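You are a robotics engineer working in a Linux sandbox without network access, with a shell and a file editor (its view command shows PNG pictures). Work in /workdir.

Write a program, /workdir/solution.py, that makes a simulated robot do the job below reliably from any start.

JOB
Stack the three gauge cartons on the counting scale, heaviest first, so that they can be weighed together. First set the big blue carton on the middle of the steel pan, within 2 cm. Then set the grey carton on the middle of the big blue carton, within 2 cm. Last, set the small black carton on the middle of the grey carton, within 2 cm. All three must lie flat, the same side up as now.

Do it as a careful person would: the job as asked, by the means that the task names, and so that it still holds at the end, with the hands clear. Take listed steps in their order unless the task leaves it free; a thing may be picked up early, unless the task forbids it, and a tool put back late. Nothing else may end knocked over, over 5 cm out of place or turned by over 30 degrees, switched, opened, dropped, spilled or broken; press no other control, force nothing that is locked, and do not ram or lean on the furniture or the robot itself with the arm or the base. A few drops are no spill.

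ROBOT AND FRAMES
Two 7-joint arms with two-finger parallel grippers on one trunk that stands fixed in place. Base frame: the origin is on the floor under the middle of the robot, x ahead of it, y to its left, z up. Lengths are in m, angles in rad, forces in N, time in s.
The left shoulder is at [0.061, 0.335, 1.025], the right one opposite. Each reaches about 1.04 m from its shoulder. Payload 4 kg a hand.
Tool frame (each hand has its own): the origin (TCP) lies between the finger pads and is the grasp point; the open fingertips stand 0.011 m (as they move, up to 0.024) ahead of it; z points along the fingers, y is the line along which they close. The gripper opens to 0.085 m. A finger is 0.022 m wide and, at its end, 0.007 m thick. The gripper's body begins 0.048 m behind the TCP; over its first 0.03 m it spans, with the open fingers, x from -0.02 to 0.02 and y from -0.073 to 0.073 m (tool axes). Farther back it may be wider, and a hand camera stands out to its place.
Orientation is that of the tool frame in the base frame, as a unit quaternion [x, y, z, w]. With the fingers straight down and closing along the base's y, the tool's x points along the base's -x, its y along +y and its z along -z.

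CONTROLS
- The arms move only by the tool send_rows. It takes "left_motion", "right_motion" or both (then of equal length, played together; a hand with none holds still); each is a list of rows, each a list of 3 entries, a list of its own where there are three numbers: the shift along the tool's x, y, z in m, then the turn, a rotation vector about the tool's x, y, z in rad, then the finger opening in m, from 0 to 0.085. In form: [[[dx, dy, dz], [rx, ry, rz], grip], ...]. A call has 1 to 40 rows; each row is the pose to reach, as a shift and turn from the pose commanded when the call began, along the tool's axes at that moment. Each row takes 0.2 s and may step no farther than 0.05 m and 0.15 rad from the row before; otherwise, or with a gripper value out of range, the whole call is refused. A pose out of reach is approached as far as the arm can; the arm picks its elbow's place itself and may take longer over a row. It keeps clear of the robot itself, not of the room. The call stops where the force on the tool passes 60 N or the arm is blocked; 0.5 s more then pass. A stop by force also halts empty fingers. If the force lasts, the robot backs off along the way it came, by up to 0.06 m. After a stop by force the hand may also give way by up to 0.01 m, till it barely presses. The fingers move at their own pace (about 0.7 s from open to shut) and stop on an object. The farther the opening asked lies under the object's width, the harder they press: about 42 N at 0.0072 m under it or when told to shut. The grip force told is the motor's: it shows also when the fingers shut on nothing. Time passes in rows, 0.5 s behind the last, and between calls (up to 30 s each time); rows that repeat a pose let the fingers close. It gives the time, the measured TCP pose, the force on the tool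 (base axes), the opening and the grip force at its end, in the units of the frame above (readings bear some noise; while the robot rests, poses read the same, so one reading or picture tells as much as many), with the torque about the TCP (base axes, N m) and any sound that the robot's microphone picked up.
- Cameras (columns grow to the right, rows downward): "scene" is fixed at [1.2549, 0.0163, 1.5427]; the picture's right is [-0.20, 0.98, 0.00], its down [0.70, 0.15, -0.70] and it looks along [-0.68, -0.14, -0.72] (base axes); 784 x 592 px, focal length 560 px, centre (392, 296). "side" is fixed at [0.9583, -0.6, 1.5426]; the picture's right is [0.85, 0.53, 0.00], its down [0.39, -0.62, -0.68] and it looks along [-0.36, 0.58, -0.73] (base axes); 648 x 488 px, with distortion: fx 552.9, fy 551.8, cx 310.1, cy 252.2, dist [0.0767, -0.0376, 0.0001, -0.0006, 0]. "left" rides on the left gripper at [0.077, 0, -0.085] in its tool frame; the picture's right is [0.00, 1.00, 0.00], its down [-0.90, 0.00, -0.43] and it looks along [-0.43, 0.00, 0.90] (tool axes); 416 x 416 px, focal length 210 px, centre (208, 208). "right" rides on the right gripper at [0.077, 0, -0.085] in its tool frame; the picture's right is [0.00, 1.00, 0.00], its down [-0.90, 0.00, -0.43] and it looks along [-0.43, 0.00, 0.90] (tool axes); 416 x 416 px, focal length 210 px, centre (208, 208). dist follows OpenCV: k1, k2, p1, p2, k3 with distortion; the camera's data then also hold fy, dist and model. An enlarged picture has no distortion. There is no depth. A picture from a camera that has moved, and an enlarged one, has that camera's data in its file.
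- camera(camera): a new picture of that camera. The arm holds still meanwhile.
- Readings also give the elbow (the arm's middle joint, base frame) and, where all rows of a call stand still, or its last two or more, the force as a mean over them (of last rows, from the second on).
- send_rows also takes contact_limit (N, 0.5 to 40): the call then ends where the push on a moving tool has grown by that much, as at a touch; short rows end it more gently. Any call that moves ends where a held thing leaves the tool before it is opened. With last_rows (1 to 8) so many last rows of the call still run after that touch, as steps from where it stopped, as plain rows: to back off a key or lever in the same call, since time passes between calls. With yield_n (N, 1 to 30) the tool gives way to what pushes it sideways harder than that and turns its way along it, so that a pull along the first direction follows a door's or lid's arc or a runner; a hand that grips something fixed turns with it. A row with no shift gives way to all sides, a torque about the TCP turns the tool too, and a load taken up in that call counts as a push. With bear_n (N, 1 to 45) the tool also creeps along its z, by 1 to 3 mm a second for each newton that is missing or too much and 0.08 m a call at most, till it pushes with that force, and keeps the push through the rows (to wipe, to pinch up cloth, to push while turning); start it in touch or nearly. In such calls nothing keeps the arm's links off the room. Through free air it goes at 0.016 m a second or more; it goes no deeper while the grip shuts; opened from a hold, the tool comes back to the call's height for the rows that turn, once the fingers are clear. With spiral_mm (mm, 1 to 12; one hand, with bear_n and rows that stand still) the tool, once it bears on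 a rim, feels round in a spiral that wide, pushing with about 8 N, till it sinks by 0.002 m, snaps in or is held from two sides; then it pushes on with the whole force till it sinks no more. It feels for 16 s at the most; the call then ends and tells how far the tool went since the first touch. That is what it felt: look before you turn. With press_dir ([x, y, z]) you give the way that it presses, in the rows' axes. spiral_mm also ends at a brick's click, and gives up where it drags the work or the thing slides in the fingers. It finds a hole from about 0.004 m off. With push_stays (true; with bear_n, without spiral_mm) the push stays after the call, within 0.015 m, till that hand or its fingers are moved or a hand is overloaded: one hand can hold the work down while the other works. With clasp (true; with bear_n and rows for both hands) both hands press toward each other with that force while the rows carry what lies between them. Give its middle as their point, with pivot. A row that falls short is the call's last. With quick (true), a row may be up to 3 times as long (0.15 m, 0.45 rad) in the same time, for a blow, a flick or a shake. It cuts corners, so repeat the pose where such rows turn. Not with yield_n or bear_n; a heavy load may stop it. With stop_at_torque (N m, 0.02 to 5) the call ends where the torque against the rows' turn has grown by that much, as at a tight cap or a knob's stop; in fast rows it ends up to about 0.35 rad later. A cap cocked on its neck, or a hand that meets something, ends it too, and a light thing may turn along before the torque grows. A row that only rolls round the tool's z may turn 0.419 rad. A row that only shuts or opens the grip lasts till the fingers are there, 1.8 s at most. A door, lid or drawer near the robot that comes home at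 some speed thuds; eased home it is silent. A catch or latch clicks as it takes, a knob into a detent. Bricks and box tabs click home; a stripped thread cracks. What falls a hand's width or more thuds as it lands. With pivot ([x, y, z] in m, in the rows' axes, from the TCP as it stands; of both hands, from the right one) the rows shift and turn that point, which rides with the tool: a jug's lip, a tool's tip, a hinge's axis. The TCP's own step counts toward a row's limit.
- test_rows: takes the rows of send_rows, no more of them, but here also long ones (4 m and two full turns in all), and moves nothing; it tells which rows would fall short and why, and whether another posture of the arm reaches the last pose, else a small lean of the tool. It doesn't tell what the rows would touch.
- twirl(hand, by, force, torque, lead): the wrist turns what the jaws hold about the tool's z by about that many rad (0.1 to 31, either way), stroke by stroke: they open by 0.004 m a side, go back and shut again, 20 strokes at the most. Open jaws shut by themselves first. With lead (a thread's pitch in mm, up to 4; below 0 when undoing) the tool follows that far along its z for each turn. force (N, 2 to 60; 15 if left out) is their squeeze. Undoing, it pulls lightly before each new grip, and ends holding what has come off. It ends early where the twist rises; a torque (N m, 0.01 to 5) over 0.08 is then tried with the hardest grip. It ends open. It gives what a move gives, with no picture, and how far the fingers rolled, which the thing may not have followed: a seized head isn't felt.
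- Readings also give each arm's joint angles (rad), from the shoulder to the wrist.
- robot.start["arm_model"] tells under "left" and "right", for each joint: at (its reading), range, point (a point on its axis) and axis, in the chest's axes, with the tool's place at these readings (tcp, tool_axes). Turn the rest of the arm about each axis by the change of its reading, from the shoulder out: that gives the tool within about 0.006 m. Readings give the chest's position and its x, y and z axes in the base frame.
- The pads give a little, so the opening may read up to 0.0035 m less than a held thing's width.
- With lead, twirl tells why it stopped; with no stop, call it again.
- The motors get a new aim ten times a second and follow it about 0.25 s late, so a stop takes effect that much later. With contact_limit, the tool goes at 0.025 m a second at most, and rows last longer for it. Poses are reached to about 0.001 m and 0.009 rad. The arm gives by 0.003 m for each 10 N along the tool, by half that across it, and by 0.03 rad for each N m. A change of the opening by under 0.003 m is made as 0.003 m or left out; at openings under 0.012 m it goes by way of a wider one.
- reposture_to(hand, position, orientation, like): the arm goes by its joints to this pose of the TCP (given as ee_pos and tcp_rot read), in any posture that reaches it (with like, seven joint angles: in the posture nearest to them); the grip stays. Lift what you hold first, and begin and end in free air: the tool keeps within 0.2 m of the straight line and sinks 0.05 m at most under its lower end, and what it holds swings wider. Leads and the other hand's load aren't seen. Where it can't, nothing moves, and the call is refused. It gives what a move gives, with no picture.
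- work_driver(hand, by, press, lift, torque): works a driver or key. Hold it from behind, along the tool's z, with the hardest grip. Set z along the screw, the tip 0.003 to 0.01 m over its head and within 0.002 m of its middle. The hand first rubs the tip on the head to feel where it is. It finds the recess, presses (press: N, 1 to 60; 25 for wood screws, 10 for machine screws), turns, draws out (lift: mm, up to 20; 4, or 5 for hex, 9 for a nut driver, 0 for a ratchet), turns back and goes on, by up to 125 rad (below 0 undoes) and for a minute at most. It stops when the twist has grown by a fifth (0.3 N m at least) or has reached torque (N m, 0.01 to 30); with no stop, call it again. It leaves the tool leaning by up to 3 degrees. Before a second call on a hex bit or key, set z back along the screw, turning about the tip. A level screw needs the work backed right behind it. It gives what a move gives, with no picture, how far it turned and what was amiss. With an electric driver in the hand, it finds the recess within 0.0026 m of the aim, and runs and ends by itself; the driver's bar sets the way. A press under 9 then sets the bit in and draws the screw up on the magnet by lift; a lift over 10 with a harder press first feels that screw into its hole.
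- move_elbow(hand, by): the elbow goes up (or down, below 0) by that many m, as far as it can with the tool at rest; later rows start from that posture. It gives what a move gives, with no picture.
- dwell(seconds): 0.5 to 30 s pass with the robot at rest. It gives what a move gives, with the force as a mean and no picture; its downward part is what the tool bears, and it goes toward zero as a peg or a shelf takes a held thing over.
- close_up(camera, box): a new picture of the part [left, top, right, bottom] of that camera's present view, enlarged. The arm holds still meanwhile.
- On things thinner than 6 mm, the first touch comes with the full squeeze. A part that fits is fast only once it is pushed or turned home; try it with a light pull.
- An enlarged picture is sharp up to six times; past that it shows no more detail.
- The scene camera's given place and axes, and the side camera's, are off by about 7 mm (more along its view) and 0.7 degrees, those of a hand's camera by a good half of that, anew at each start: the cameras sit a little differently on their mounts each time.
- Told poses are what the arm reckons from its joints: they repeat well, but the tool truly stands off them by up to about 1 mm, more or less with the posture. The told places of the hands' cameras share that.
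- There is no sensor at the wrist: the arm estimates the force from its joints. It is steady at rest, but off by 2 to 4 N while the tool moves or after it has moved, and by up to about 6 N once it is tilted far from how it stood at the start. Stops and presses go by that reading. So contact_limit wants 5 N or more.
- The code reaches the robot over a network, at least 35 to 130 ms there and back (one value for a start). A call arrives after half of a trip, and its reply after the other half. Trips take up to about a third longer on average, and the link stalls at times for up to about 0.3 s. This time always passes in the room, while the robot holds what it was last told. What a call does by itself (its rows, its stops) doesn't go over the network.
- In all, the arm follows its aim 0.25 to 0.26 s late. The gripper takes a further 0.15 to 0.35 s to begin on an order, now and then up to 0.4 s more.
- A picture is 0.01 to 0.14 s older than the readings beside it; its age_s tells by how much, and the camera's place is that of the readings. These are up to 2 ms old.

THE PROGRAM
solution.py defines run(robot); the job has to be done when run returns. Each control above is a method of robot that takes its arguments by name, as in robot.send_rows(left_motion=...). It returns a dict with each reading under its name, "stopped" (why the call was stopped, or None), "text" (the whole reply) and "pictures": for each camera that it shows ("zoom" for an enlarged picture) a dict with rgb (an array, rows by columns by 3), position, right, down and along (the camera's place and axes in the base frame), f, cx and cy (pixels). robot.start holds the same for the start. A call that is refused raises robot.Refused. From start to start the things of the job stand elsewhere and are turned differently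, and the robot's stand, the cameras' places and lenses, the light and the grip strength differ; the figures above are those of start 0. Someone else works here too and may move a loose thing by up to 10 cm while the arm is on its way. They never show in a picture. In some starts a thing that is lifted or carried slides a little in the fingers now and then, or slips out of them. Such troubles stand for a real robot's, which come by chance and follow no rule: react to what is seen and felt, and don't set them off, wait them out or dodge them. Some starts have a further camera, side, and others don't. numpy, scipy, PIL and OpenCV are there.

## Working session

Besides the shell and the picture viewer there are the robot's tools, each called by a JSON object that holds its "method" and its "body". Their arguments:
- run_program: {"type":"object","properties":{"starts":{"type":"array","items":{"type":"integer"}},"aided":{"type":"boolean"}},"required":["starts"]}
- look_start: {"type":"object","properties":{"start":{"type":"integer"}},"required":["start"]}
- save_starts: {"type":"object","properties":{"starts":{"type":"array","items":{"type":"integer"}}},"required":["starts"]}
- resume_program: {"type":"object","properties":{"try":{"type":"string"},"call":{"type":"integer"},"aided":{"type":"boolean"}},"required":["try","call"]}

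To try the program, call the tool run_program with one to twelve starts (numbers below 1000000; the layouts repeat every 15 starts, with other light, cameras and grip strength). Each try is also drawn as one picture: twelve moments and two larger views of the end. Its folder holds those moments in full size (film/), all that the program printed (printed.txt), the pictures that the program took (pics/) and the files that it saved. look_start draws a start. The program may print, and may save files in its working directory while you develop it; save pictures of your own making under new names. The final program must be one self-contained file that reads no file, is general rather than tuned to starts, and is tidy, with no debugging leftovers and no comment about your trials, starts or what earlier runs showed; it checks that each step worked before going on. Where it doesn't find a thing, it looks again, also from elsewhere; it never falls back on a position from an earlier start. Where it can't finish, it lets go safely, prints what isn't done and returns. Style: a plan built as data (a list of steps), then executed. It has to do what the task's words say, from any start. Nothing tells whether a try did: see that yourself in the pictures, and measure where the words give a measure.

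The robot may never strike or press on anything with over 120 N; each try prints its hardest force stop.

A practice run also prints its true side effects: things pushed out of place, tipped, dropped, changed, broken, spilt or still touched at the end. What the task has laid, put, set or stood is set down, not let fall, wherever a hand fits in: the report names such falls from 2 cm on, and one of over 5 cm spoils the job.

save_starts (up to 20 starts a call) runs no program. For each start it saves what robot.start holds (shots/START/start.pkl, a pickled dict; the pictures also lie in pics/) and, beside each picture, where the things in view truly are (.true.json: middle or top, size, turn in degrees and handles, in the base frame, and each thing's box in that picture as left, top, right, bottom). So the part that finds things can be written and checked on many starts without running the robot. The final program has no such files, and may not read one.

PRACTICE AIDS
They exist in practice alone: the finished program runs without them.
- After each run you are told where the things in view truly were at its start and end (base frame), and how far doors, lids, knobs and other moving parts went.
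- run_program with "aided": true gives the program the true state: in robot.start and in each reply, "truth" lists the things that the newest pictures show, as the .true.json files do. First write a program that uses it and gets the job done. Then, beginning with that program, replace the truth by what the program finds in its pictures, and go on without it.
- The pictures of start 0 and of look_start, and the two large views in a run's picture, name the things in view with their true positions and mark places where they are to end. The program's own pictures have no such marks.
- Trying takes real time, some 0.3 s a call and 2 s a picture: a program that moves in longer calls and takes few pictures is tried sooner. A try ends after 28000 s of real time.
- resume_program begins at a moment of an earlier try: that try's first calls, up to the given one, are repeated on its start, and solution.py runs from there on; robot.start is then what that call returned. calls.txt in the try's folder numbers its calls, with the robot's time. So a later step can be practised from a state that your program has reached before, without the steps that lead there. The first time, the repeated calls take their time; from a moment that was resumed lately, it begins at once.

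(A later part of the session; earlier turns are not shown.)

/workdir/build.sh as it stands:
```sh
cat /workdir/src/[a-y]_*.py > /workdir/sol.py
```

{"method": "run_program", "body": {"starts": [210,211,212,213,214,215,216,217,218,219,220,221], "aided": false}}

```text
start 210: the program ran to its end; ended at 240 s after 187 calls; force stops 0; side effects: none; picture: runs/018_start210/film.png
truly, at the start (base frame, m): gauge carton middle [0.525, -0.098, 0.822], turned -45.0 degrees; counting scale pan top [0.849, 0.028, 0.888], turned -45.0 degrees; gauge carton middle [0.631, -0.182, 0.817], turned -45.0 degrees; gauge carton middle [0.701, -0.373, 0.809], turned -45.0 degrees; counting scale tare button middle [0.639, -0.054, 0.847], slid to -0.0 (shut 0.0, open 0.003); counting scale one piece button middle [0.688, -0.104, 0.847], slid to -0.0 (shut 0.0, open 0.003)
truly, at the end (base frame, m): gauge carton middle [0.845, 0.022, 0.909], turned -45.0 degrees; counting scale pan top [0.849, 0.028, 0.887], turned -45.0 degrees; gauge carton middle [0.848, 0.024, 0.949], turned -44.0 degrees; gauge carton middle [0.847, 0.024, 0.975], turned -44.0 degrees
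truly, parts that move: counting scale tare button slides from 0 (shut) to 3 (open) mm: -0 at the start, -0 to -0 on the way, -0 at the end; counting scale one piece button slides from 0 (shut) to 3 (open) mm: -0 at the start, -0 to -0 on the way, -0 at the end; counting scale power switch turns from 0 (shut) to 70 (open) degrees: 0 at the start, 0 to 0 on the way, 0 at the end; scale pan slides from -2 (shut) to 6 (open) mm: -0 at the start, -0 to 1.6 on the way, 1.2 at the end; first sorting bench top drawer slides from 0 (shut) to 380 (open) mm: 0 at the start, 0 to 0 on the way, 0 at the end; first sorting bench middle drawer slides from 0 (shut) to 380 (open) mm: 0 at the start, 0 to 0 on the way, 0 at the end
set the blue carton on the pan: the right arm did not arrive (stopped in row 6 (right hand): the held thing left the tool; the commanded pose is now the measured one)
set the blue carton on the pan: the blue carton is no longer where it was
set the blue carton on the pan: the right arm did not arrive (stopped in row 9 (right hand): the held thing left the tool; the commanded pose is now the measured one)
set the black carton on the grey one: the right arm did not arrive (stopped in row 5 (right hand): the held thing left the tool; the commanded pose is now the measured one)
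set the black carton on the grey one: the right arm did not arrive (stopped in row 5 (right hand): the held thing left the tool; the commanded pose is now the measured one)

start 211: the program ran to its end; ended at 213 s after 131 calls; force stops 0; side effects: none; picture: runs/018_start211/film.png
truly, at the start (base frame, m): gauge carton middle [0.374, -0.367, 0.822], turned -90.0 degrees; counting scale pan top [0.67, -0.53, 0.888], turned -90.0 degrees; gauge carton middle [0.376, -0.44, 0.817], turned -90.0 degrees; gauge carton middle [0.566, -0.719, 0.809], turned -90.0 degrees; counting scale tare button middle [0.463, -0.44, 0.847], slid to -0.0 (shut 0.0, open 0.003); counting scale one piece button middle [0.463, -0.51, 0.847], slid to -0.0 (shut 0.0, open 0.003); counting scale power switch middle [0.455, -0.61, 0.845], turned to 0.0 degrees (shut 0.0, open 70.0); scale pan middle [0.67, -0.53, 0.883], slid to -0.0 (shut -0.002, open 0.006)
truly, at the end (base frame, m): gauge carton middle [0.666, -0.529, 0.909], turned -90.0 degrees; gauge carton middle [0.672, -0.53, 0.949], turned -89.0 degrees; gauge carton middle [0.671, -0.53, 0.975], turned -90.0 degrees; counting scale tare button middle [0.463, -0.44, 0.847], slid to -0.0 (shut 0.0, open 0.003); counting scale one piece button middle [0.463, -0.51, 0.847], slid to -0.0 (shut 0.0, open 0.003); counting scale power switch middle [0.455, -0.61, 0.845], turned to 0.0 degrees (shut 0.0, open 70.0)
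truly, parts that move: counting scale tare button slides from 0 (shut) to 3 (open) mm: -0 at the start, -0 to -0 on the way, -0 at the end; counting scale one piece button slides from 0 (shut) to 3 (open) mm: -0 at the start, -0 to -0 on the way, -0 at the end; counting scale power switch turns from 0 (shut) to 70 (open) degrees: 0 at the start, 0 to 0 on the way, 0 at the end; scale pan slides from -2 (shut) to 6 (open) mm: -0 at the start, -0 to 1.6 on the way, 1.2 at the end; first sorting bench top drawer slides from 0 (shut) to 380 (open) mm: 0 at the start, 0 to 0 on the way, 0 at the end; first sorting bench middle drawer slides from 0 (shut) to 380 (open) mm: 0 at the start, 0 to 0 on the way, 0 at the end

start 212: the program ran to its end; ended at 272 s after 175 calls; force stops 0; side effects: gauge box was dropped, not set down; gauge box was dropped, not set down; picture: runs/018_start212/film.png
truly, at the start (base frame, m): gauge carton middle [0.448, -0.098, 0.822], turned -45.0 degrees; counting scale pan top [0.778, 0.099, 0.888], turned -45.0 degrees; gauge carton middle [0.532, -0.155, 0.817], turned -45.0 degrees; gauge carton middle [0.731, -0.239, 0.809], turned -45.0 degrees; counting scale tare button middle [0.568, 0.016, 0.847], slid to -0.0 (shut 0.0, open 0.003); counting scale one piece button middle [0.617, -0.033, 0.847], slid to -0.0 (shut 0.0, open 0.003); counting scale power switch middle [0.682, -0.109, 0.845], turned to 0.0 degrees (shut 0.0, open 70.0)
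truly, at the end (base frame, m): gauge carton middle [0.775, 0.095, 0.909], turned -44.0 degrees; counting scale pan top [0.778, 0.099, 0.887], turned -45.0 degrees; gauge carton middle [0.779, 0.097, 0.949], turned -43.0 degrees; gauge carton middle [0.778, 0.096, 0.975], turned -44.0 degrees
truly, parts that move: counting scale tare button slides from 0 (shut) to 3 (open) mm: -0 at the start, -0 to -0 on the way, -0 at the end; counting scale one piece button slides from 0 (shut) to 3 (open) mm: -0 at the start, -0 to -0 on the way, -0 at the end; counting scale power switch turns from 0 (shut) to 70 (open) degrees: 0 at the start, 0 to 0 on the way, 0 at the end; scale pan slides from -2 (shut) to 6 (open) mm: -0 at the start, -0 to 1.7 on the way, 1.2 at the end; first sorting bench top drawer slides from 0 (shut) to 380 (open) mm: 0 at the start, 0 to 0 on the way, 0 at the end; first sorting bench middle drawer slides from 0 (shut) to 380 (open) mm: 0 at the start, 0 to 0 on the way, 0 at the end
set the blue carton on the pan: the right arm did not arrive (stopped in row 5 (right hand): the held thing left the tool; the commanded pose is now the measured one)
set the blue carton on the pan: the right arm did not arrive (stopped in row 7 (right hand): the held thing left the tool; the commanded pose is now the measured one)
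set the black carton on the grey one: the right arm did not arrive (stopped in row 8 (right hand): the held thing left the tool; the commanded pose is now the measured one)

start 213: the program ran to its end; ended at 214 s after 129 calls; force stops 0; side effects: none; picture: runs/018_start213/film.png
truly, at the start (base frame, m): gauge carton middle [0.514, 0.102, 0.824], turned -45.0 degrees; counting scale pan top [0.813, 0.135, 0.888], turned -45.0 degrees; gauge carton middle [0.508, -0.054, 0.817], turned -45.0 degrees; gauge carton middle [0.677, -0.082, 0.809], turned -45.0 degrees; counting scale tare button middle [0.603, 0.052, 0.847], slid to -0.0 (shut 0.0, open 0.003); counting scale one piece button middle [0.653, 0.002, 0.847], slid to -0.0 (shut 0.0, open 0.003); counting scale power switch middle [0.718, -0.074, 0.845], turned to 0.0 degrees (shut 0.0, open 70.0)
truly, at the end (base frame, m): gauge carton middle [0.809, 0.132, 0.909], turned -44.0 degrees; counting scale pan top [0.813, 0.135, 0.887], turned -45.0 degrees; gauge carton middle [0.814, 0.134, 0.949], turned -44.0 degrees; gauge carton middle [0.813, 0.134, 0.975], turned -44.0 degrees
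truly, parts that move: counting scale tare button slides from 0 (shut) to 3 (open) mm: -0 at the start, -0 to -0 on the way, -0 at the end; counting scale one piece button slides from 0 (shut) to 3 (open) mm: -0 at the start, -0 to -0 on the way, -0 at the end; counting scale power switch turns from 0 (shut) to 70 (open) degrees: 0 at the start, 0 to 0 on the way, 0 at the end; scale pan slides from -2 (shut) to 6 (open) mm: -0 at the start, -0 to 1.6 on the way, 1.2 at the end; first sorting bench top drawer slides from 0 (shut) to 380 (open) mm: 0 at the start, 0 to 0 on the way, 0 at the end
set the grey carton on the blue one: the grey carton is no longer where it was

start 214: the program ran to its end; ended at 255 s after 147 calls; force stops 0; side effects: none; picture: runs/018_start214/film.png
truly, at the start (base frame, m): gauge carton middle [0.583, -0.094, 0.822], turned -45.0 degrees; counting scale pan top [0.884, 0.064, 0.888], turned -45.0 degrees; gauge carton middle [0.714, -0.174, 0.817], turned -45.0 degrees; gauge carton middle [0.74, -0.275, 0.809], turned -45.0 degrees; counting scale tare button middle [0.674, -0.019, 0.847], slid to -0.0 (shut 0.0, open 0.003); counting scale one piece button middle [0.723, -0.068, 0.847], slid to -0.0 (shut 0.0, open 0.003)
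truly, at the end (base frame, m): gauge carton middle [0.878, 0.063, 0.909], turned -84.0 degrees; counting scale pan top [0.884, 0.064, 0.887], turned -45.0 degrees; gauge carton middle [0.882, 0.064, 0.949], turned -79.0 degrees; gauge carton middle [0.881, 0.064, 0.975], turned -80.0 degrees
truly, parts that move: counting scale tare button slides from 0 (shut) to 3 (open) mm: -0 at the start, -0 to -0 on the way, -0 at the end; counting scale one piece button slides from 0 (shut) to 3 (open) mm: -0 at the start, -0 to -0 on the way, -0 at the end; counting scale power switch turns from 0 (shut) to 70 (open) degrees: 0 at the start, 0 to 0 on the way, 0 at the end; scale pan slides from -2 (shut) to 6 (open) mm: -0 at the start, -0 to 1.6 on the way, 1.2 at the end; first sorting bench top drawer slides from 0 (shut) to 380 (open) mm: 0 at the start, 0 to 0 on the way, 0 at the end; first sorting bench middle drawer slides from 0 (shut) to 380 (open) mm: 0 at the start, 0 to 0 on the way, 0 at the end

start 215: the program ran to its end; ended at 204 s after 132 calls; force stops 0; side effects: none; picture: runs/018_start215/film.png
truly, at the start (base frame, m): gauge carton middle [0.665, 0.114, 0.824], turned -45.0 degrees; counting scale pan top [0.884, 0.064, 0.888], turned -45.0 degrees; gauge carton middle [0.661, -0.159, 0.817], turned -45.0 degrees; gauge carton middle [0.782, -0.195, 0.809], turned -45.0 degrees
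truly, at the end (base frame, m): gauge carton middle [0.877, 0.062, 0.909], turned -54.0 degrees; counting scale pan top [0.884, 0.064, 0.887], turned -45.0 degrees; gauge carton middle [0.88, 0.064, 0.949], turned -54.0 degrees; gauge carton middle [0.878, 0.065, 0.975], turned -54.0 degrees
truly, parts that move: counting scale tare button slides from 0 (shut) to 3 (open) mm: -0 at the start, -0 to -0 on the way, -0 at the end; counting scale one piece button slides from 0 (shut) to 3 (open) mm: -0 at the start, -0 to -0 on the way, -0 at the end; counting scale power switch turns from 0 (shut) to 70 (open) degrees: 0 at the start, 0 to 0 on the way, 0 at the end; scale pan slides from -2 (shut) to 6 (open) mm: -0 at the start, -0 to 1.6 on the way, 1.2 at the end; first sorting bench top drawer slides from 0 (shut) to 380 (open) mm: 0 at the start, 0 to 0 on the way, 0 at the end; first sorting bench middle drawer slides from 0 (shut) to 380 (open) mm: 0 at the start, 0 to 0 on the way, 0 at the end

start 216: the program ran to its end; ended at 240 s after 148 calls; force stops 0; side effects: none; picture: runs/018_start216/film.png
truly, at the start (base frame, m): gauge carton middle [0.505, -0.027, 0.822], turned -45.0 degrees; counting scale pan top [0.848, 0.099, 0.888], turned -45.0 degrees; gauge carton middle [0.646, -0.114, 0.817], turned -45.0 degrees; gauge carton middle [0.677, -0.196, 0.809], turned -45.0 degrees; counting scale tare button middle [0.639, 0.017, 0.847], slid to -0.0 (shut 0.0, open 0.003); counting scale power switch middle [0.753, -0.109, 0.845], turned to 0.0 degrees (shut 0.0, open 70.0); counting scale one piece button middle [0.688, -0.033, 0.847], slid to -0.0 (shut 0.0, open 0.003); large hex nut middle [0.819, -0.29,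 0.812], turned -70.0 degrees; large hex nut middle [0.855, -0.324, 0.812], turned -62.0 degrees
truly, at the end (base frame, m): gauge carton middle [0.846, 0.098, 0.909], turned -60.0 degrees; counting scale pan top [0.848, 0.099, 0.887], turned -45.0 degrees; gauge carton middle [0.85, 0.097, 0.949], turned -60.0 degrees; gauge carton middle [0.848, 0.097, 0.975], turned -60.0 degrees
truly, parts that move: counting scale tare button slides from 0 (shut) to 3 (open) mm: -0 at the start, -0 to -0 on the way, -0 at the end; counting scale power switch turns from 0 (shut) to 70 (open) degrees: 0 at the start, 0 to 0 on the way, 0 at the end; counting scale one piece button slides from 0 (shut) to 3 (open) mm: -0 at the start, -0 to -0 on the way, -0 at the end; scale pan slides from -2 (shut) to 6 (open) mm: -0 at the start, -0 to 1.7 on the way, 1.2 at the end; first sorting bench top drawer slides from 0 (shut) to 380 (open) mm: 0 at the start, 0 to 0 on the way, 0 at the end; first sorting bench middle drawer slides from 0 (shut) to 380 (open) mm: 0 at the start, 0 to 0 on the way, 0 at the end

start 217: the program ran to its end; ended at 300 s after 201 calls; force stops 0; side effects: none; picture: runs/018_start217/film.png
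truly, at the start (base frame, m): gauge carton middle [0.619, 0.049, 0.822], turned -45.0 degrees; counting scale pan top [0.919, 0.099, 0.888], turned -45.0 degrees; gauge carton middle [0.66, -0.071, 0.817], turned -45.0 degrees; gauge carton middle [0.791, -0.238, 0.809], turned -45.0 degrees; counting scale tare button middle [0.709, 0.016, 0.847], slid to -0.0 (shut 0.0, open 0.003)
truly, at the end (base frame, m): gauge carton middle [0.913, 0.1, 0.909], turned -85.0 degrees; counting scale pan top [0.919, 0.099, 0.887], turned -45.0 degrees; gauge carton middle [0.917, 0.099, 0.949], turned -84.0 degrees; gauge carton middle [0.915, 0.097, 0.975], turned -80.0 degrees
truly, parts that move: counting scale tare button slides from 0 (shut) to 3 (open) mm: -0 at the start, -0 to -0 on the way, -0 at the end; counting scale one piece button slides from 0 (shut) to 3 (open) mm: -0 at the start, -0 to -0 on the way, -0 at the end; counting scale power switch turns from 0 (shut) to 70 (open) degrees: 0 at the start, 0 to 0 on the way, 0 at the end; scale pan slides from -2 (shut) to 6 (open) mm: -0 at the start, -0 to 1.6 on the way, 1.2 at the end; first sorting bench top drawer slides from 0 (shut) to 380 (open) mm: 0 at the start, 0 to 0 on the way, 0 at the end
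set the blue carton on the pan: the left arm did not arrive (stopped in row 6 (left hand): the held thing left the tool; the commanded pose is now the measured one)
set the black carton on the grey one: the right arm did not arrive (stopped in row 5 (right hand): the held thing left the tool; the commanded pose is now the measured one)

start 218: the program ran to its end; ended at 188 s after 115 calls; force stops 0; side effects: none; picture: runs/018_start218/film.png
truly, at the start (base frame, m): gauge carton middle [0.516, -0.157, 0.822], turned -45.0 degrees; counting scale pan top [0.849, 0.029, 0.888], turned -45.0 degrees; gauge carton middle [0.596, -0.214, 0.817], turned -45.0 degrees; gauge carton middle [0.677, -0.28, 0.809], turned -45.0 degrees; counting scale tare button middle [0.639, -0.054, 0.847], slid to -0.0 (shut 0.0, open 0.003); counting scale one piece button middle [0.688, -0.104, 0.847], slid to -0.0 (shut 0.0, open 0.003); scale pan middle [0.849, 0.029, 0.883], slid to -0.0 (shut -0.002, open 0.006); counting scale power switch middle [0.753, -0.18, 0.845], turned to 0.0 degrees (shut 0.0, open 70.0)
truly, at the end (base frame, m): gauge carton middle [0.844, 0.022, 0.909], turned -45.0 degrees; counting scale pan top [0.849, 0.029, 0.887], turned -45.0 degrees; gauge carton middle [0.847, 0.024, 0.949], turned -44.0 degrees; gauge carton middle [0.845, 0.021, 0.975], turned -45.0 degrees
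truly, parts that move: counting scale tare button slides from 0 (shut) to 3 (open) mm: -0 at the start, -0 to -0 on the way, -0 at the end; counting scale one piece button slides from 0 (shut) to 3 (open) mm: -0 at the start, -0 to -0 on the way, -0 at the end; scale pan slides from -2 (shut) to 6 (open) mm: -0 at the start, -0 to 1.6 on the way, 1.2 at the end; counting scale power switch turns from 0 (shut) to 70 (open) degrees: 0 at the start, 0 to 0 on the way, 0 at the end; first sorting bench top drawer slides from 0 (shut) to 380 (open) mm: 0 at the start, 0 to 0 on the way, 0 at the end

start 219: the program ran to its end; ended at 283 s after 188 calls; force stops 0; side effects: none; picture: runs/018_start219/film.png
truly, at the start (base frame, m): gauge carton middle [0.518, 0.023, 0.822], turned -45.0 degrees; counting scale pan top [0.848, 0.099, 0.888], turned -45.0 degrees; gauge carton middle [0.699, -0.169, 0.817], turned -45.0 degrees; gauge carton middle [0.744, -0.216, 0.809], turned -45.0 degrees; counting scale tare button middle [0.639, 0.017, 0.847], slid to -0.0 (shut 0.0, open 0.003); counting scale one piece button middle [0.688, -0.033, 0.847], slid to -0.0 (shut 0.0, open 0.003); counting scale power switch middle [0.753, -0.109, 0.845], turned to 0.0 degrees (shut 0.0, open 70.0)
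truly, at the end (base frame, m): gauge carton middle [0.843, 0.096, 0.909], turned -60.0 degrees; counting scale pan top [0.848, 0.099, 0.887], turned -45.0 degrees; gauge carton middle [0.847, 0.097, 0.949], turned -59.0 degrees; gauge carton middle [0.847, 0.094, 0.975], turned -59.0 degrees
truly, parts that move: counting scale tare button slides from 0 (shut) to 3 (open) mm: -0 at the start, -0 to -0 on the way, -0 at the end; counting scale one piece button slides from 0 (shut) to 3 (open) mm: -0 at the start, -0 to -0 on the way, -0 at the end; counting scale power switch turns from 0 (shut) to 70 (open) degrees: 0 at the start, 0 to 0 on the way, 0 at the end; scale pan slides from -2 (shut) to 6 (open) mm: -0 at the start, -0 to 2.3 on the way, 1.2 at the end; first sorting bench top drawer slides from 0 (shut) to 380 (open) mm: 0 at the start, 0 to 0 on the way, 0 at the end; first sorting bench middle drawer slides from 0 (shut) to 380 (open) mm: 0 at the start, 0 to 0 on the way, 0 at the end
set the blue carton on the pan: the blue carton is no longer where it was
set the black carton on the grey one: the black carton did not meet its support at the right height

start 220: the program ran to its end; ended at 280 s after 177 calls; force stops 0; side effects: none; picture: runs/018_start220/film.png
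truly, at the start (base frame, m): gauge carton middle [0.51, 0.11, 0.822], turned -45.0 degrees; counting scale pan top [0.848, 0.17, 0.888], turned -45.0 degrees; gauge carton middle [0.546, -0.042, 0.817], turned -45.0 degrees; gauge carton middle [0.688, -0.09, 0.809], turned -45.0 degrees; counting scale tare button middle [0.638, 0.087, 0.847], slid to -0.0 (shut 0.0, open 0.003); counting scale one piece button middle [0.688, 0.038, 0.847], slid to -0.0 (shut 0.0, open 0.003)
truly, at the end (base frame, m): gauge carton middle [0.844, 0.167, 0.909], turned -49.0 degrees; counting scale pan top [0.848, 0.17, 0.887], turned -45.0 degrees; gauge carton middle [0.848, 0.171, 0.949], turned -48.0 degrees; gauge carton middle [0.847, 0.171, 0.975], turned -49.0 degrees
truly, parts that move: counting scale tare button slides from 0 (shut) to 3 (open) mm: -0 at the start, -0 to -0 on the way, -0 at the end; counting scale one piece button slides from 0 (shut) to 3 (open) mm: -0 at the start, -0 to -0 on the way, -0 at the end; counting scale power switch turns from 0 (shut) to 70 (open) degrees: 0 at the start, 0 to 0 on the way, 0 at the end; scale pan slides from -2 (shut) to 6 (open) mm: -0 at the start, -0 to 1.6 on the way, 1.2 at the end; first sorting bench top drawer slides from 0 (shut) to 380 (open) mm: 0 at the start, 0 to 0 on the way, 0 at the end
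set the blue carton on the pan: the blue carton is no longer where it was
set the black carton on the grey one: the right arm did not arrive (stopped in row 5 (right hand): the held thing left the tool; the commanded pose is now the measured one)

start 221: the program ran to its end; ended at 215 s after 139 calls; force stops 0; side effects: none; picture: runs/018_start221/film.png
truly, at the start (base frame, m): gauge carton middle [0.537, -0.086, 0.822], turned -45.0 degrees; counting scale pan top [0.813, 0.064, 0.888], turned -45.0 degrees; gauge carton middle [0.542, -0.198, 0.817], turned -45.0 degrees; gauge carton middle [0.779, -0.209, 0.811], turned -45.0 degrees; counting scale tare button middle [0.603, -0.019, 0.847], slid to -0.0 (shut 0.0, open 0.003); counting scale one piece button middle [0.653, -0.068, 0.847], slid to -0.0 (shut 0.0, open 0.003); scale pan middle [0.813, 0.064, 0.883], slid to -0.0 (shut -0.002, open 0.006); counting scale power switch middle [0.718, -0.145, 0.845], turned to 0.0 degrees (shut 0.0, open 70.0)
truly, at the end (base frame, m): gauge carton middle [0.809, 0.06, 0.909], turned -44.0 degrees; counting scale pan top [0.813, 0.064, 0.887], turned -45.0 degrees; gauge carton middle [0.813, 0.063, 0.949], turned -43.0 degrees; gauge carton middle [0.812, 0.062, 0.975], turned -43.0 degrees
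truly, parts that move: counting scale tare button slides from 0 (shut) to 3 (open) mm: -0 at the start, -0 to -0 on the way, -0 at the end; counting scale one piece button slides from 0 (shut) to 3 (open) mm: -0 at the start, -0 to -0 on the way, -0 at the end; scale pan slides from -2 (shut) to 6 (open) mm: -0 at the start, -0 to 1.6 on the way, 1.2 at the end; counting scale power switch turns from 0 (shut) to 70 (open) degrees: 0 at the start, 0 to 0 on the way, 0 at the end; first sorting bench top drawer slides from 0 (shut) to 380 (open) mm: 0 at the start, 0 to 0 on the way, 0 at the end; first sorting bench middle drawer slides from 0 (shut) to 380 (open) mm: 0 at the start, 0 to 0 on the way, 0 at the end
```

```bash
cd /workdir; ls runs/018_start212 runs/018_start212/film; cat runs/018_start212/printed.txt; cat runs/018_start212/calls.txt | cut -c1-220 | head -190
```

```text
runs/018_start212:
calls.txt
film
film.png
pics
printed.txt
solution.py

runs/018_start212/film:
00_0s.png
01_13s.png
02_41s.png
03_68s.png
04_81s.png
05_99s.png
06_118s.png
07_145s.png
08_172s.png
09_192s.png
10_236s.png
11_272s.png
set the blue carton on the pan: the right arm did not arrive (stopped in row 5 (right hand): the held thing left the tool; the commanded pose is now the measured one)
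set the blue carton on the pan: the right arm did not arrive (stopped in row 7 (right hand): the held thing left the tool; the commanded pose is now the measured one)
set the black carton on the grey one: the right arm did not arrive (stopped in row 8 (right hand): the held thing left the tool; the commanded pose is now the measured one)
1 3.5 s send_rows
2 5.9 s send_rows
3 6.0 s camera
4 6.1 s camera
5 13.4 s send_rows
6 25.0 s reposture_to
7 25.8 s send_rows
8 25.9 s camera
9 26.1 s test_rows
10 29.3 s send_rows
11 29.4 s camera
12 34.5 s test_rows
13 35.9 s send_rows
14 36.0 s camera
15 36.1 s test_rows
16 37.5 s send_rows
17 37.6 s camera
18 37.8 s test_rows
19 40.8 s send_rows
20 40.9 s camera
21 41.0 s test_rows
22 43.8 s send_rows
23 43.9 s camera
24 44.0 s test_rows
25 45.5 s send_rows
26 45.6 s camera
27 45.7 s test_rows
28 47.5 s send_rows
29 47.6 s camera
30 47.8 s test_rows
31 49.1 s send_rows
32 49.2 s camera
33 67.8 s send_rows
34 67.9 s camera
35 68.0 s camera
36 75.1 s test_rows
37 78.2 s send_rows
38 78.3 s camera
39 79.5 s test_rows
40 81.3 s send_rows
41 81.5 s test_rows
42 81.6 s camera
43 82.5 s send_rows
44 84.9 s send_rows
45 85.0 s camera
46 86.8 s send_rows
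47 88.5 s send_rows
48 90.0 s send_rows
49 90.1 s test_rows
50 92.6 s send_rows
51 92.7 s camera
52 93.4 s test_rows
53 95.3 s send_rows
54 95.4 s test_rows
55 95.5 s camera
56 96.4 s send_rows
57 98.8 s send_rows
58 98.9 s camera
59 100.4 s send_rows
60 102.2 s send_rows
61 104.0 s send_rows
62 104.1 s test_rows
63 106.2 s send_rows
64 107.6 s send_rows
65 107.8 s test_rows
66 110.1 s send_rows
67 110.2 s camera
68 111.1 s test_rows
69 112.7 s send_rows
70 112.8 s camera
71 113.4 s test_rows
72 115.2 s send_rows
73 118.3 s send_rows
74 124.1 s reposture_to
75 127.5 s send_rows
76 127.6 s test_rows
77 127.7 s camera
78 128.6 s send_rows
79 130.8 s send_rows
80 130.9 s camera
81 132.4 s send_rows
82 134.0 s send_rows
83 135.7 s send_rows
84 135.9 s test_rows
85 138.9 s send_rows
86 139.1 s camera
87 140.4 s send_rows
88 144.8 s send_rows
89 146.5 s send_rows
90 148.5 s send_rows
91 149.9 s send_rows
92 150.1 s test_rows
93 151.9 s send_rows
94 152.0 s camera
95 152.6 s test_rows
96 156.2 s send_rows
97 156.4 s camera
98 157.3 s test_rows
99 159.9 s send_rows
100 160.0 s test_rows
101 160.4 s camera
102 161.3 s send_rows
103 163.6 s send_rows
104 163.7 s camera
105 165.2 s send_rows
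106 167.0 s send_rows
107 169.2 s send_rows
108 169.4 s test_rows
109 171.8 s send_rows
110 171.9 s camera
111 172.7 s test_rows
112 175.1 s send_rows
113 175.2 s camera
114 176.8 s send_rows
115 181.3 s send_rows
116 183.1 s send_rows
117 184.4 s send_rows
118 185.8 s send_rows
119 185.9 s test_rows
120 187.9 s send_rows
121 188.0 s camera
122 188.6 s test_rows
123 192.2 s send_rows
124 192.3 s camera
125 193.1 s test_rows
126 195.3 s send_rows
127 195.4 s test_rows
128 195.5 s camera
129 196.4 s send_rows
130 198.6 s send_rows
131 198.7 s camera
132 200.7 s send_rows
133 202.3 s send_rows
134 204.4 s send_rows
135 205.8 s send_rows
136 205.9 s test_rows
137 208.7 s send_rows
138 208.8 s camera
139 213.5 s test_rows
140 219.4 s send_rows
141 219.5 s camera
142 221.7 s send_rows
143 224.6 s send_rows
144 226.2 s send_rows
145 227.8 s send_rows
146 229.2 s send_rows
147 229.5 s test_rows
148 235.6 s send_rows
149 235.7 s camera
150 236.5 s test_rows
151 238.9 s send_rows
152 239.0 s test_rows
153 239.1 s camera
154 240.0 s send_rows
155 242.2 s send_rows
156 242.4 s camera
157 243.8 s send_rows
158 245.4 s send_rows
159 247.6 s send_rows
160 247.7 s test_rows
161 250.0 s send_rows
162 250.1 s camera
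163 250.8 s test_rows
164 253.2 s send_rows
165 253.3 s camera
166 254.7 s send_rows
167 259.3 s send_rows
168 261.4 s send_rows
169 262.6 s send_rows
170 264.0 s send_rows
171 264.1 s test_rows
172 266.5 s send_rows
173 266.6 s camera
174 268.3 s send_rows
175 272.3 s reposture_to
```

View /workdir/runs/018_start212/film.png

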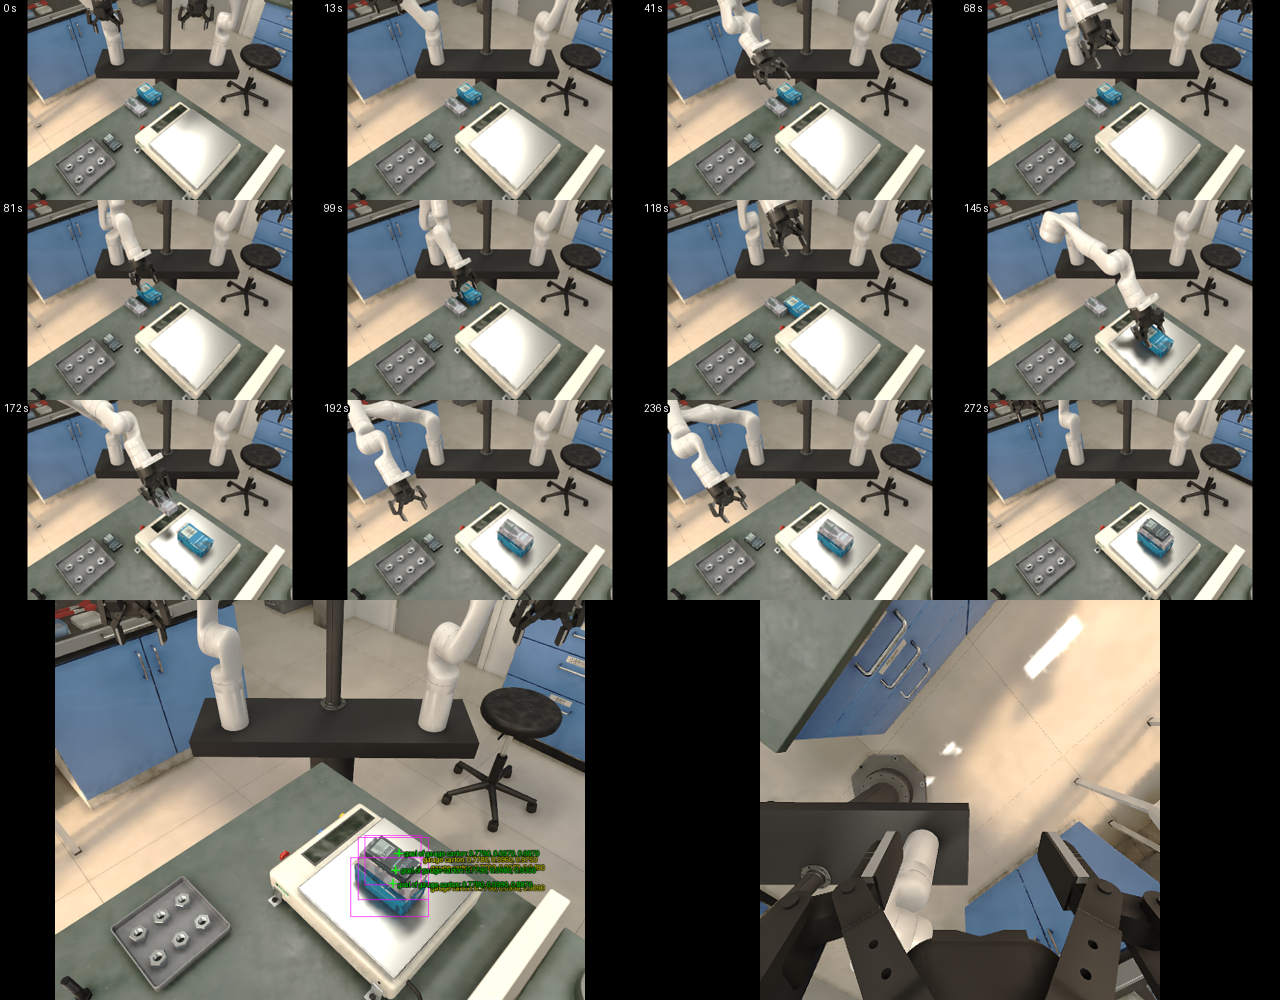

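```bash
cd /workdir; cat dbg.sh; cat x_dbg.py; ls runs/018_start212/pics | grep png | tr '\n' ' '; cp sol.py good_v2.py
```

```text
cd /workdir; sh build.sh; cat sol.py x_dbg.py > solution.py; python -c "import solution"


# ---- development wrapper
import pickle, time, traceback
_run=run
def run(robot):
    LOG=[]; out=open('dbg.txt','w'); TR={}; np.set_printoptions(precision=1,suppress=True,linewidth=200); J=[]
    def say(*a): print(*a,file=out,flush=True)
    def upd(r):
        for t in r.get('truth') or []:
            if t['name']=='gauge carton': h=min(t['size']); TR['blue' if h>.04 else 'grey' if h>.026 else 'black']=t
    def terr(c):
        t=TR.get(c.name)
        if not t: return ''
        mid=apply(c.pose,(0,-.004 if c.name=='blue' else 0,-c.shape.height/2)); return f" err{(mid-t['centre'])@c.pose[:3,:3]*1000} tilt {t.get('tilt')}/{np.degrees(lean_of(c.pose)):.0f}"
    class R:
        Refused=robot.Refused; start=robot.start
        def __getattr__(s,n):
            def f(**k):
                r=getattr(robot,n)(**k); upd(r); job=J[0]
                if n=='camera':
                    LOG.append(dict(camera=k['camera'],pic=r['pictures'][k['camera']],truth=r.get('truth'),reading={a:b for a,b in job.readings.items() if a not in('pictures','truth','arm_model')})); say(f'    pic#{len(LOG)-1}',k['camera'])
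                elif n=='test_rows':
                    if 'every row' not in r['text']: say('    TEST',r['text'])
                else:
                    h=k.get('hand') or ('left' if 'left_motion' in k else 'right')
                    if r['stopped'] or n!='send_rows' or len(k)>1 or r[h+'_grasp_force']>3:
                        say('   ',n[:4],h[0],f"t{r['t']:.0f}",np.array(r[h+'_ee_pos'])*1000,'w',r[h+'_width'],'g',r[h+'_grasp_force'],'f',r[h+'_force'],(r['stopped'] or '')[:90],*[(a,b) for a,b in r.items() if 'sound' in a or 'heard' in a])
                return r
            return f
    def spy(cls,n,show):
        o=getattr(cls,n)
        def f(self,*a,**k):
            try: r=o(self,*a,**k)
            except Setback as e: say(f'  !{n}: {e}'); raise
            s=show(self,a,r)
            if s is not None: say(' ',n,s)
            return r
        setattr(cls,n,f); return cls,n,o
    def pre(cls,n,show):
        o=getattr(cls,n)
        def f(self,*a,**k): say(n.upper(),show(self,a),f'cpu{time.process_time()-c0:.0f}'); return o(self,*a,**k)
        setattr(cls,n,f); return cls,n,o
    c0=time.process_time()
    m=lambda s,a,r:f"{getattr(a[0],'name',a[0])} "+(f"{r.middle*1000} yaw{np.degrees(yaw_of(r.pose)):.0f}{terr(r)}" if r else 'NONE')
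    undo=[spy(Job,'__init__',lambda s,a,r:J.append(s)),spy(Scene,'measure',m),spy(Job,'check_hold',lambda s,a,r:f"{s.held.name}{terr(s.load()[0])} slide{np.r_[step_between(s.gripped,s.held.pose)[0]*1000,np.degrees(step_between(s.gripped,s.held.pose)[1])]}"),
      spy(Job,'inspect',lambda s,a,r:f'{r} {s.scene and s.scene.scale.middle*1000} {s.arm.camera.error*1000}'),spy(Job,'feel_down',lambda s,a,r:f'{r} {s.arm.height_over(a[0])*1000:.1f}'),
      pre(Job,'pick',lambda s,a:f"{a[0].name} {a[1].arm.side} tilt{np.degrees(np.arctan2(a[1].local[1,2],-a[1].local[2,2])):.0f} {a[1].local[:3,3]*1000} w{a[1].worth:.2f} open{a[1].opening:.3f} out{a[1].way_out*1000} goal{a[1].goal[:3,3]*1000}"),
      pre(Job,'find',lambda s,a:a[0]),pre(Job,'drag',lambda s,a:f'{a[0].name} {a[1].side} {a[3]*1000}'),pre(Job,'put_down',lambda s,a:a[0][:3,3]*1000),pre(Job,'recover',lambda s,a:''),pre(Job,'unload',lambda s,a:''),spy(Arm,'reposture',lambda s,a,r:f"{r} {s.read('joint angles')}"),spy(Arm,'move',lambda s,a,r:None),spy(Job,'pick',lambda s,a,r:None),spy(Job,'put_down',lambda s,a,r:None),pre(Job,'park',lambda s,a:a[0].side)]
    upd(robot.start)
    try: _run(R())
    finally:
        for cls,n,o in undo[::-1]: setattr(cls,n,o)
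        say('END cpu',time.process_time()-c0); pickle.dump(LOG,open('log.pkl','wb'))
        if J and J[0].scene: pickle.dump(J[0].scene.bench.strangeness.astype(np.float16),open('bench.pkl','wb'))
000_left.png 000_right.png 000_scene.png 000_side.png 004_scene.png 005_side.png 011_right.png 014_right.png 018_right.png 021_right.png 025_right.png 028_right.png 031_right.png 035_right.png 038_right.png 041_scene.png 042_side.png 046_right.png 051_right.png 054_right.png 062_right.png 066_right.png 070_right.png 081_right.png 084_right.png 093_right.png 096_right.png 103_right.png 112_right.png 116_right.png 120_right.png 124_right.png 131_right.png 134_right.png 143_right.png 147_right.png 151_right.png 154_right.png 162_right.png 166_right.png 175_right.png 179_right.png 182_right.png 189_right.png 192_right.png 201_right.png 
```

```bash
cd /workdir; grep -h "left the tool" runs/*/dbg.txt | grep "send" | cut -c1-110 | head -70
```

```text
    send r t143 [ 724.8 -301.7  926.3] w 0.044 g 0.0 f [-2.2, 1.3, -0.9] stopped in row 5 (right hand): the he
    send l t122 [546.7  11.7 873.6] w 0.0646 g 0.0 f [-1.3, -1.9, -0.7] stopped in row 5 (left hand): the held
    send l t172 [628.1 -76.4 939.1] w 0.0448 g 0.2 f [-1.4, -0.3, 0.8] stopped in row 5 (left hand): the held 
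    send l t165 [657.8 -73.3 865.4] w 0.0451 g 0.0 f [2.0, 0.8, -2.0] stopped in row 6 (left hand): the held t
    send r t108 [ 376.7 -368.7  887.7] w 0.0647 g 0.0 f [2.1, -1.5, -1.4] stopped in row 6 (right hand): the h
    send r t153 [ 333.2 -352.6  943.3] w 0.0655 g 0.0 f [-0.3, -0.9, 0.2] stopped in row 4 (right hand): the h
    send r t258 [ 400.3 -448.6  993.2] w 0.0449 g 0.1 f [-1.2, -0.6, -0.3] stopped in row 7 (right hand): the 
    send r t384 [ 545.2 -742.3  859.8] w 0.0445 g 0.3 f [0.8, -0.1, -2.4] stopped in row 5 (right hand): the h
    send r t111 [450.9 -98.4 879.8] w 0.0652 g 0.2 f [-4.1, -0.2, -1.2] stopped in row 6 (right hand): the hel
    send r t229 [ 709.7 -223.8  945.2] w 0.0432 g 0.0 f [-3.0, -0.4, -0.8] stopped in row 5 (right hand): the 
    send r t125 [503.6 -57.  918.9] w 0.0452 g 0.1 f [1.1, 3.7, -2.9] stopped in row 4 (right hand): the held 
    send r t186 [ 644.3 -117.6  866.8] w 0.0447 g 0.1 f [-1.0, -0.3, 0.8] stopped in row 6 (right hand): the h
    send r t97 [542.7 -85.3 876.9] w 0.0652 g 0.1 f [2.8, -2.2, -2.4] stopped in row 5 (right hand): the held 
    send r t185 [ 776.8 -215.1  974.3] w 0.0445 g 0.1 f [2.0, -1.4, -2.3] stopped in row 6 (right hand): the h
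    send r t219 [ 744.9 -228.   863.5] w 0.0445 g 0.7 f [1.1, -1.2, -0.1] stopped in row 5 (right hand): the h
    send r t220 [ 745.  -227.7  875.1] w 0.0445 g 0.0 f [1.3, -2.5, -2.3] stopped in row 1 (right hand): the h
    send r t185 [ 776.2 -214.6  947.6] w 0.0445 g 0.1 f [3.2, -0.3, -2.7] stopped in row 5 (right hand): the h
    send r t156 [ 656.9 -224.1  863.4] w 0.0456 g 0.0 f [-0.4, -1.7, -1.0] stopped in row 5 (right hand): the 
    send l t130 [546.   11.1 954.9] w 0.0646 g 0.0 f [-1.5, -1.0, 0.5] stopped in row 4 (left hand): the held 
    send l t149 [549.3  13.2 875.5] w 0.0653 g 0.2 f [-0.2, -0.8, -0.4] stopped in row 6 (left hand): the held
    send r t248 [ 676.7 -234.5  862.1] w 0.0445 g 0.0 f [1.6, -0.7, 1.0] stopped in row 6 (right hand): the he
    send l t169 [657.1 -74.5 866.3] w 0.0451 g 0.1 f [0.5, -0.5, -1.3] stopped in row 6 (left hand): the held 
    send r t99 [527.3 -96.9 942. ] w 0.0648 g 0.1 f [-1.1, 3.3, 0.1] stopped in row 4 (right hand): the held t
    send r t172 [ 626.7 -186.3  868.7] w 0.0448 g 0.0 f [-2.3, 1.9, 0.2] stopped in row 6 (right hand): the he
    send r t187 [ 627.5 -185.4  961.7] w 0.0452 g 0.0 f [-1.4, 2.9, 0.1] stopped in row 6 (right hand): the he
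    send r t277 [602.1 -63.7 974.2] w 0.0452 g 0.1 f [-2.4, 1.3, 0.9] stopped in row 11 (right hand): the held
    send r t205 [ 372.8 -441.9  988.8] w 0.0449 g 0.0 f [-0.3, 2.6, 0.1] stopped in row 7 (right hand): the he
    send r t234 [ 375.3 -404.2  903.8] w 0.0415 g 0.1 f [0.9, 0.1, -0.2] stopped in row 20 (right hand): the h
    send r t394 [ 337.5 -455.7  865. ] w 0.0451 g 0.1 f [-0.7, 1.4, -1.3] stopped in row 5 (right hand): the h
    send r t489 [ 540.7 -744.6  860. ] w 0.0391 g 0.0 f [0.9, 1.1, -3.6] stopped in row 5 (right hand): the he
    send l t174 [556.7 -61.8 953.7] w 0.0648 g 0.0 f [2.7, 0.8, 0.0] stopped in row 4 (left hand): the held th
    send r t263 [ 694.  -174.7  877.1] w 0.0453 g 0.1 f [-1.0, 1.8, 0.8] stopped in row 6 (right hand): the he
    send r t390 [504.2 -29.3 867.4] w 0.0456 g 0.1 f [-0.9, 0.0, 0.4] stopped in row 6 (right hand): the held 
    send r t73 [ 377.6 -369.   887.7] w 0.0647 g 0.1 f [2.1, -2.1, -0.9] stopped in row 6 (right hand): the he
    send l t164 [657.8 -75.2 961.2] w 0.0452 g 0.1 f [1.5, -0.2, 1.3] stopped in row 6 (left hand): the held t
    send r t268 [ 765.5 -218.8  856.7] w 0.0441 g 0.1 f [-1.9, -0.9, -2.9] stopped in row 5 (right hand): the 
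```

```bash
cd /workdir; cat good_v2.py x_dbg.py > solution.py; python - <<'E'
import cv2,numpy as np
n=['051','054','062','066','070','081','084','093','096','154','162','166','175','179','182']
ims=[]
for k in n:
    im=cv2.imread(f'runs/018_start212/pics/{k}_right.png'); cv2.putText(im,k,(5,25),0,0.8,(0,0,255),2); ims.append(cv2.resize(im,(360,360)))
cv2.imwrite('/tmp/m.png',np.vstack([np.hstack(ims[i:i+5]) for i in (0,5,10)]))
E
```

```text
(no output)
```

View /tmp/m.png

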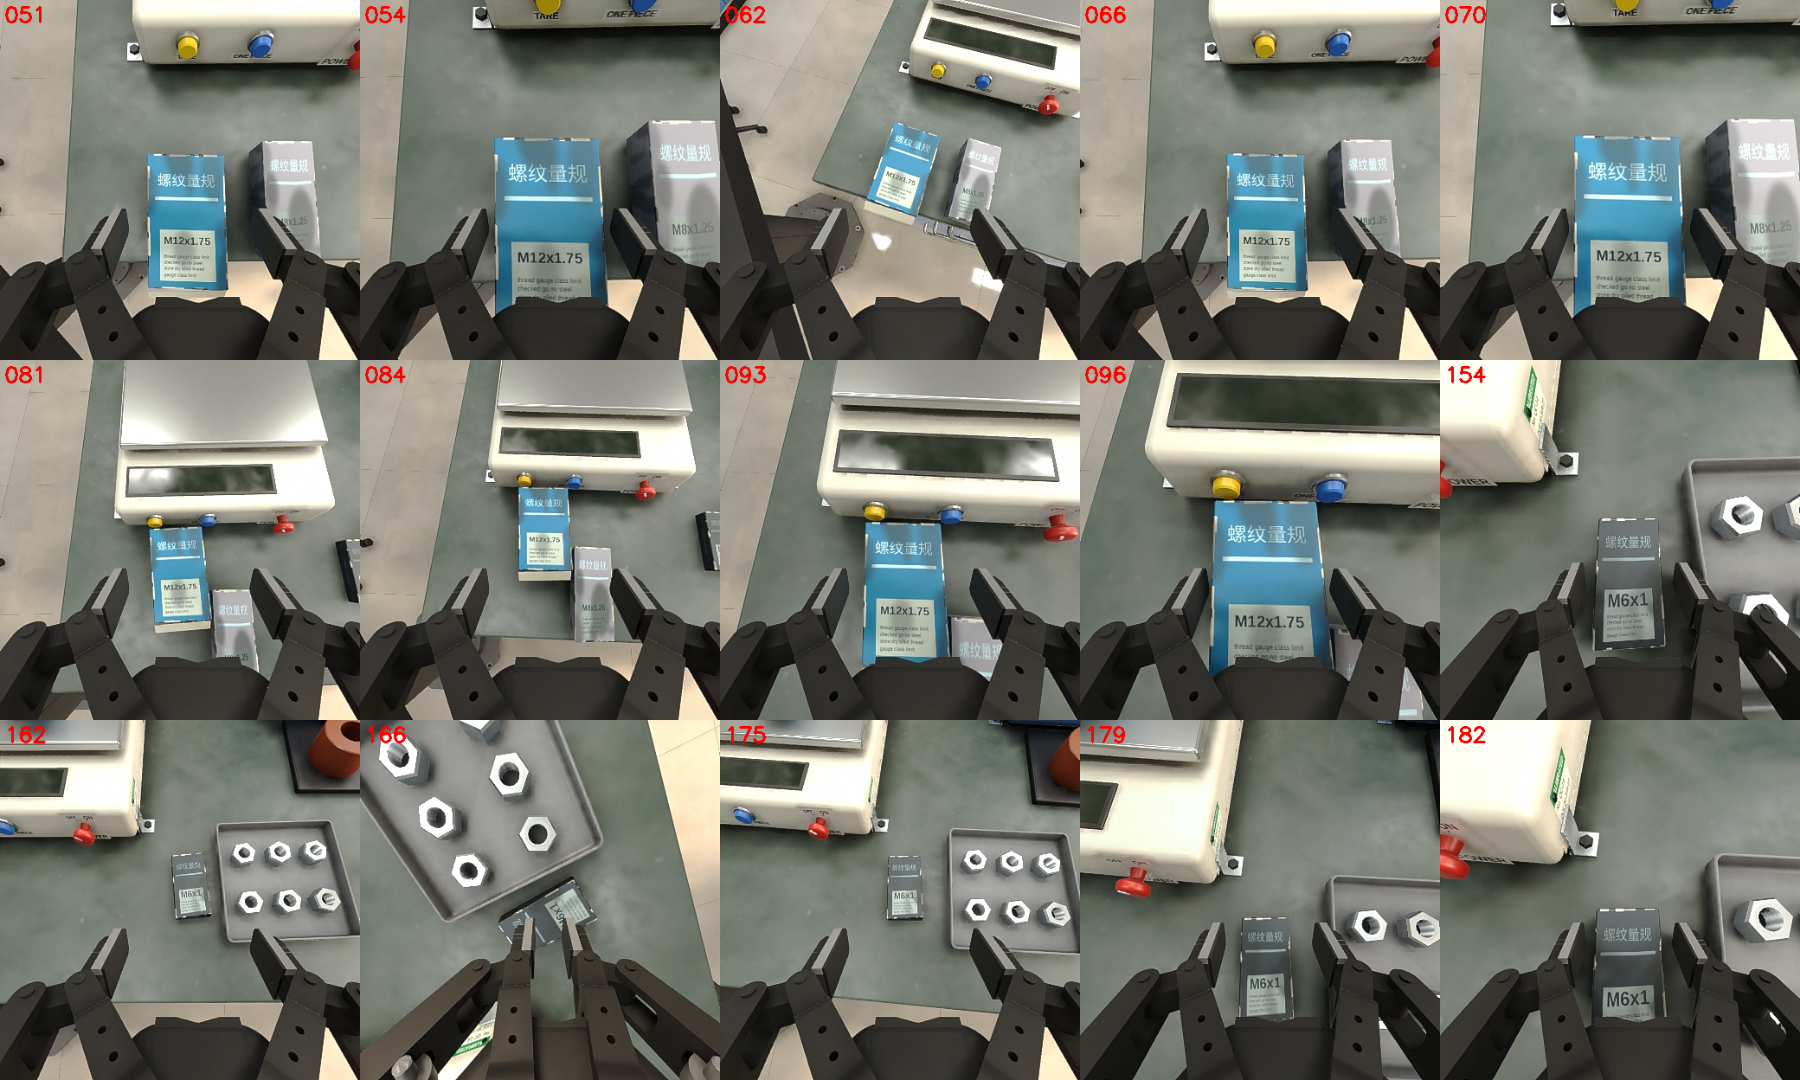

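{"method": "run_program", "body": {"starts": [212,219], "aided": true}}

```text
start 212: the program ran to its end; ended at 200 s after 121 calls; force stops 0; side effects: none; picture: runs/019_start212/film.png
truly, at the start (base frame, m): gauge carton middle [0.448, -0.098, 0.822], turned -45.0 degrees; counting scale pan top [0.778, 0.099, 0.888], turned -45.0 degrees; gauge carton middle [0.532, -0.155, 0.817], turned -45.0 degrees; gauge carton middle [0.731, -0.239, 0.809], turned -45.0 degrees; counting scale tare button middle [0.568, 0.016, 0.847], slid to -0.0 (shut 0.0, open 0.003); counting scale one piece button middle [0.617, -0.033, 0.847], slid to -0.0 (shut 0.0, open 0.003); counting scale power switch middle [0.682, -0.109, 0.845], turned to 0.0 degrees (shut 0.0, open 70.0)
truly, at the end (base frame, m): gauge carton middle [0.775, 0.094, 0.909], turned -43.0 degrees; counting scale pan top [0.778, 0.099, 0.887], turned -45.0 degrees; gauge carton middle [0.78, 0.097, 0.949], turned -42.0 degrees; gauge carton middle [0.779, 0.095, 0.975], turned -42.0 degrees
truly, parts that move: counting scale tare button slides from 0 (shut) to 3 (open) mm: -0 at the start, -0 to -0 on the way, -0 at the end; counting scale one piece button slides from 0 (shut) to 3 (open) mm: -0 at the start, -0 to -0 on the way, -0 at the end; counting scale power switch turns from 0 (shut) to 70 (open) degrees: 0 at the start, 0 to 0 on the way, 0 at the end; scale pan slides from -2 (shut) to 6 (open) mm: -0 at the start, -0 to 1.7 on the way, 1.2 at the end; first sorting bench top drawer slides from 0 (shut) to 380 (open) mm: 0 at the start, 0 to 0 on the way, 0 at the end; first sorting bench middle drawer slides from 0 (shut) to 380 (open) mm: 0 at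 the start, 0 to 0 on the way, 0 at the end

start 219: the program ran to its end; ended at 237 s after 163 calls; force stops 0; side effects: none; picture: runs/019_start219/film.png
truly, at the start (base frame, m): gauge carton middle [0.518, 0.023, 0.822], turned -45.0 degrees; counting scale pan top [0.848, 0.099, 0.888], turned -45.0 degrees; gauge carton middle [0.699, -0.169, 0.817], turned -45.0 degrees; gauge carton middle [0.744, -0.216, 0.809], turned -45.0 degrees; counting scale tare button middle [0.639, 0.017, 0.847], slid to -0.0 (shut 0.0, open 0.003); counting scale one piece button middle [0.688, -0.033, 0.847], slid to -0.0 (shut 0.0, open 0.003); counting scale power switch middle [0.753, -0.109, 0.845], turned to 0.0 degrees (shut 0.0, open 70.0)
truly, at the end (base frame, m): gauge carton middle [0.843, 0.097, 0.909], turned -60.0 degrees; counting scale pan top [0.848, 0.099, 0.887], turned -45.0 degrees; gauge carton middle [0.847, 0.098, 0.949], turned -59.0 degrees; gauge carton middle [0.846, 0.098, 0.975], turned -60.0 degrees
truly, parts that move: counting scale tare button slides from 0 (shut) to 3 (open) mm: -0 at the start, -0 to -0 on the way, -0 at the end; counting scale one piece button slides from 0 (shut) to 3 (open) mm: -0 at the start, -0 to -0 on the way, -0 at the end; counting scale power switch turns from 0 (shut) to 70 (open) degrees: 0 at the start, 0 to 0 on the way, 0 at the end; scale pan slides from -2 (shut) to 6 (open) mm: -0 at the start, -0 to 1.6 on the way, 1.2 at the end; first sorting bench top drawer slides from 0 (shut) to 380 (open) mm: 0 at the start, 0 to 0 on the way, 0 at the end
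set the black carton on the grey one: the right arm did not arrive (stopped in row 6 (right hand): the held thing left the tool; the commanded pose is now the measured one)
```

```bash
cd /workdir; cat > solution.py <<'E'
def run(robot):
    s=robot.start
    print({k:s[k] for k in s if k.startswith('right') or k in('t','stopped')})
    print(s.get('text','')[:900])
    r=robot.dwell(seconds=1)
E
```

```text
(no output)
```

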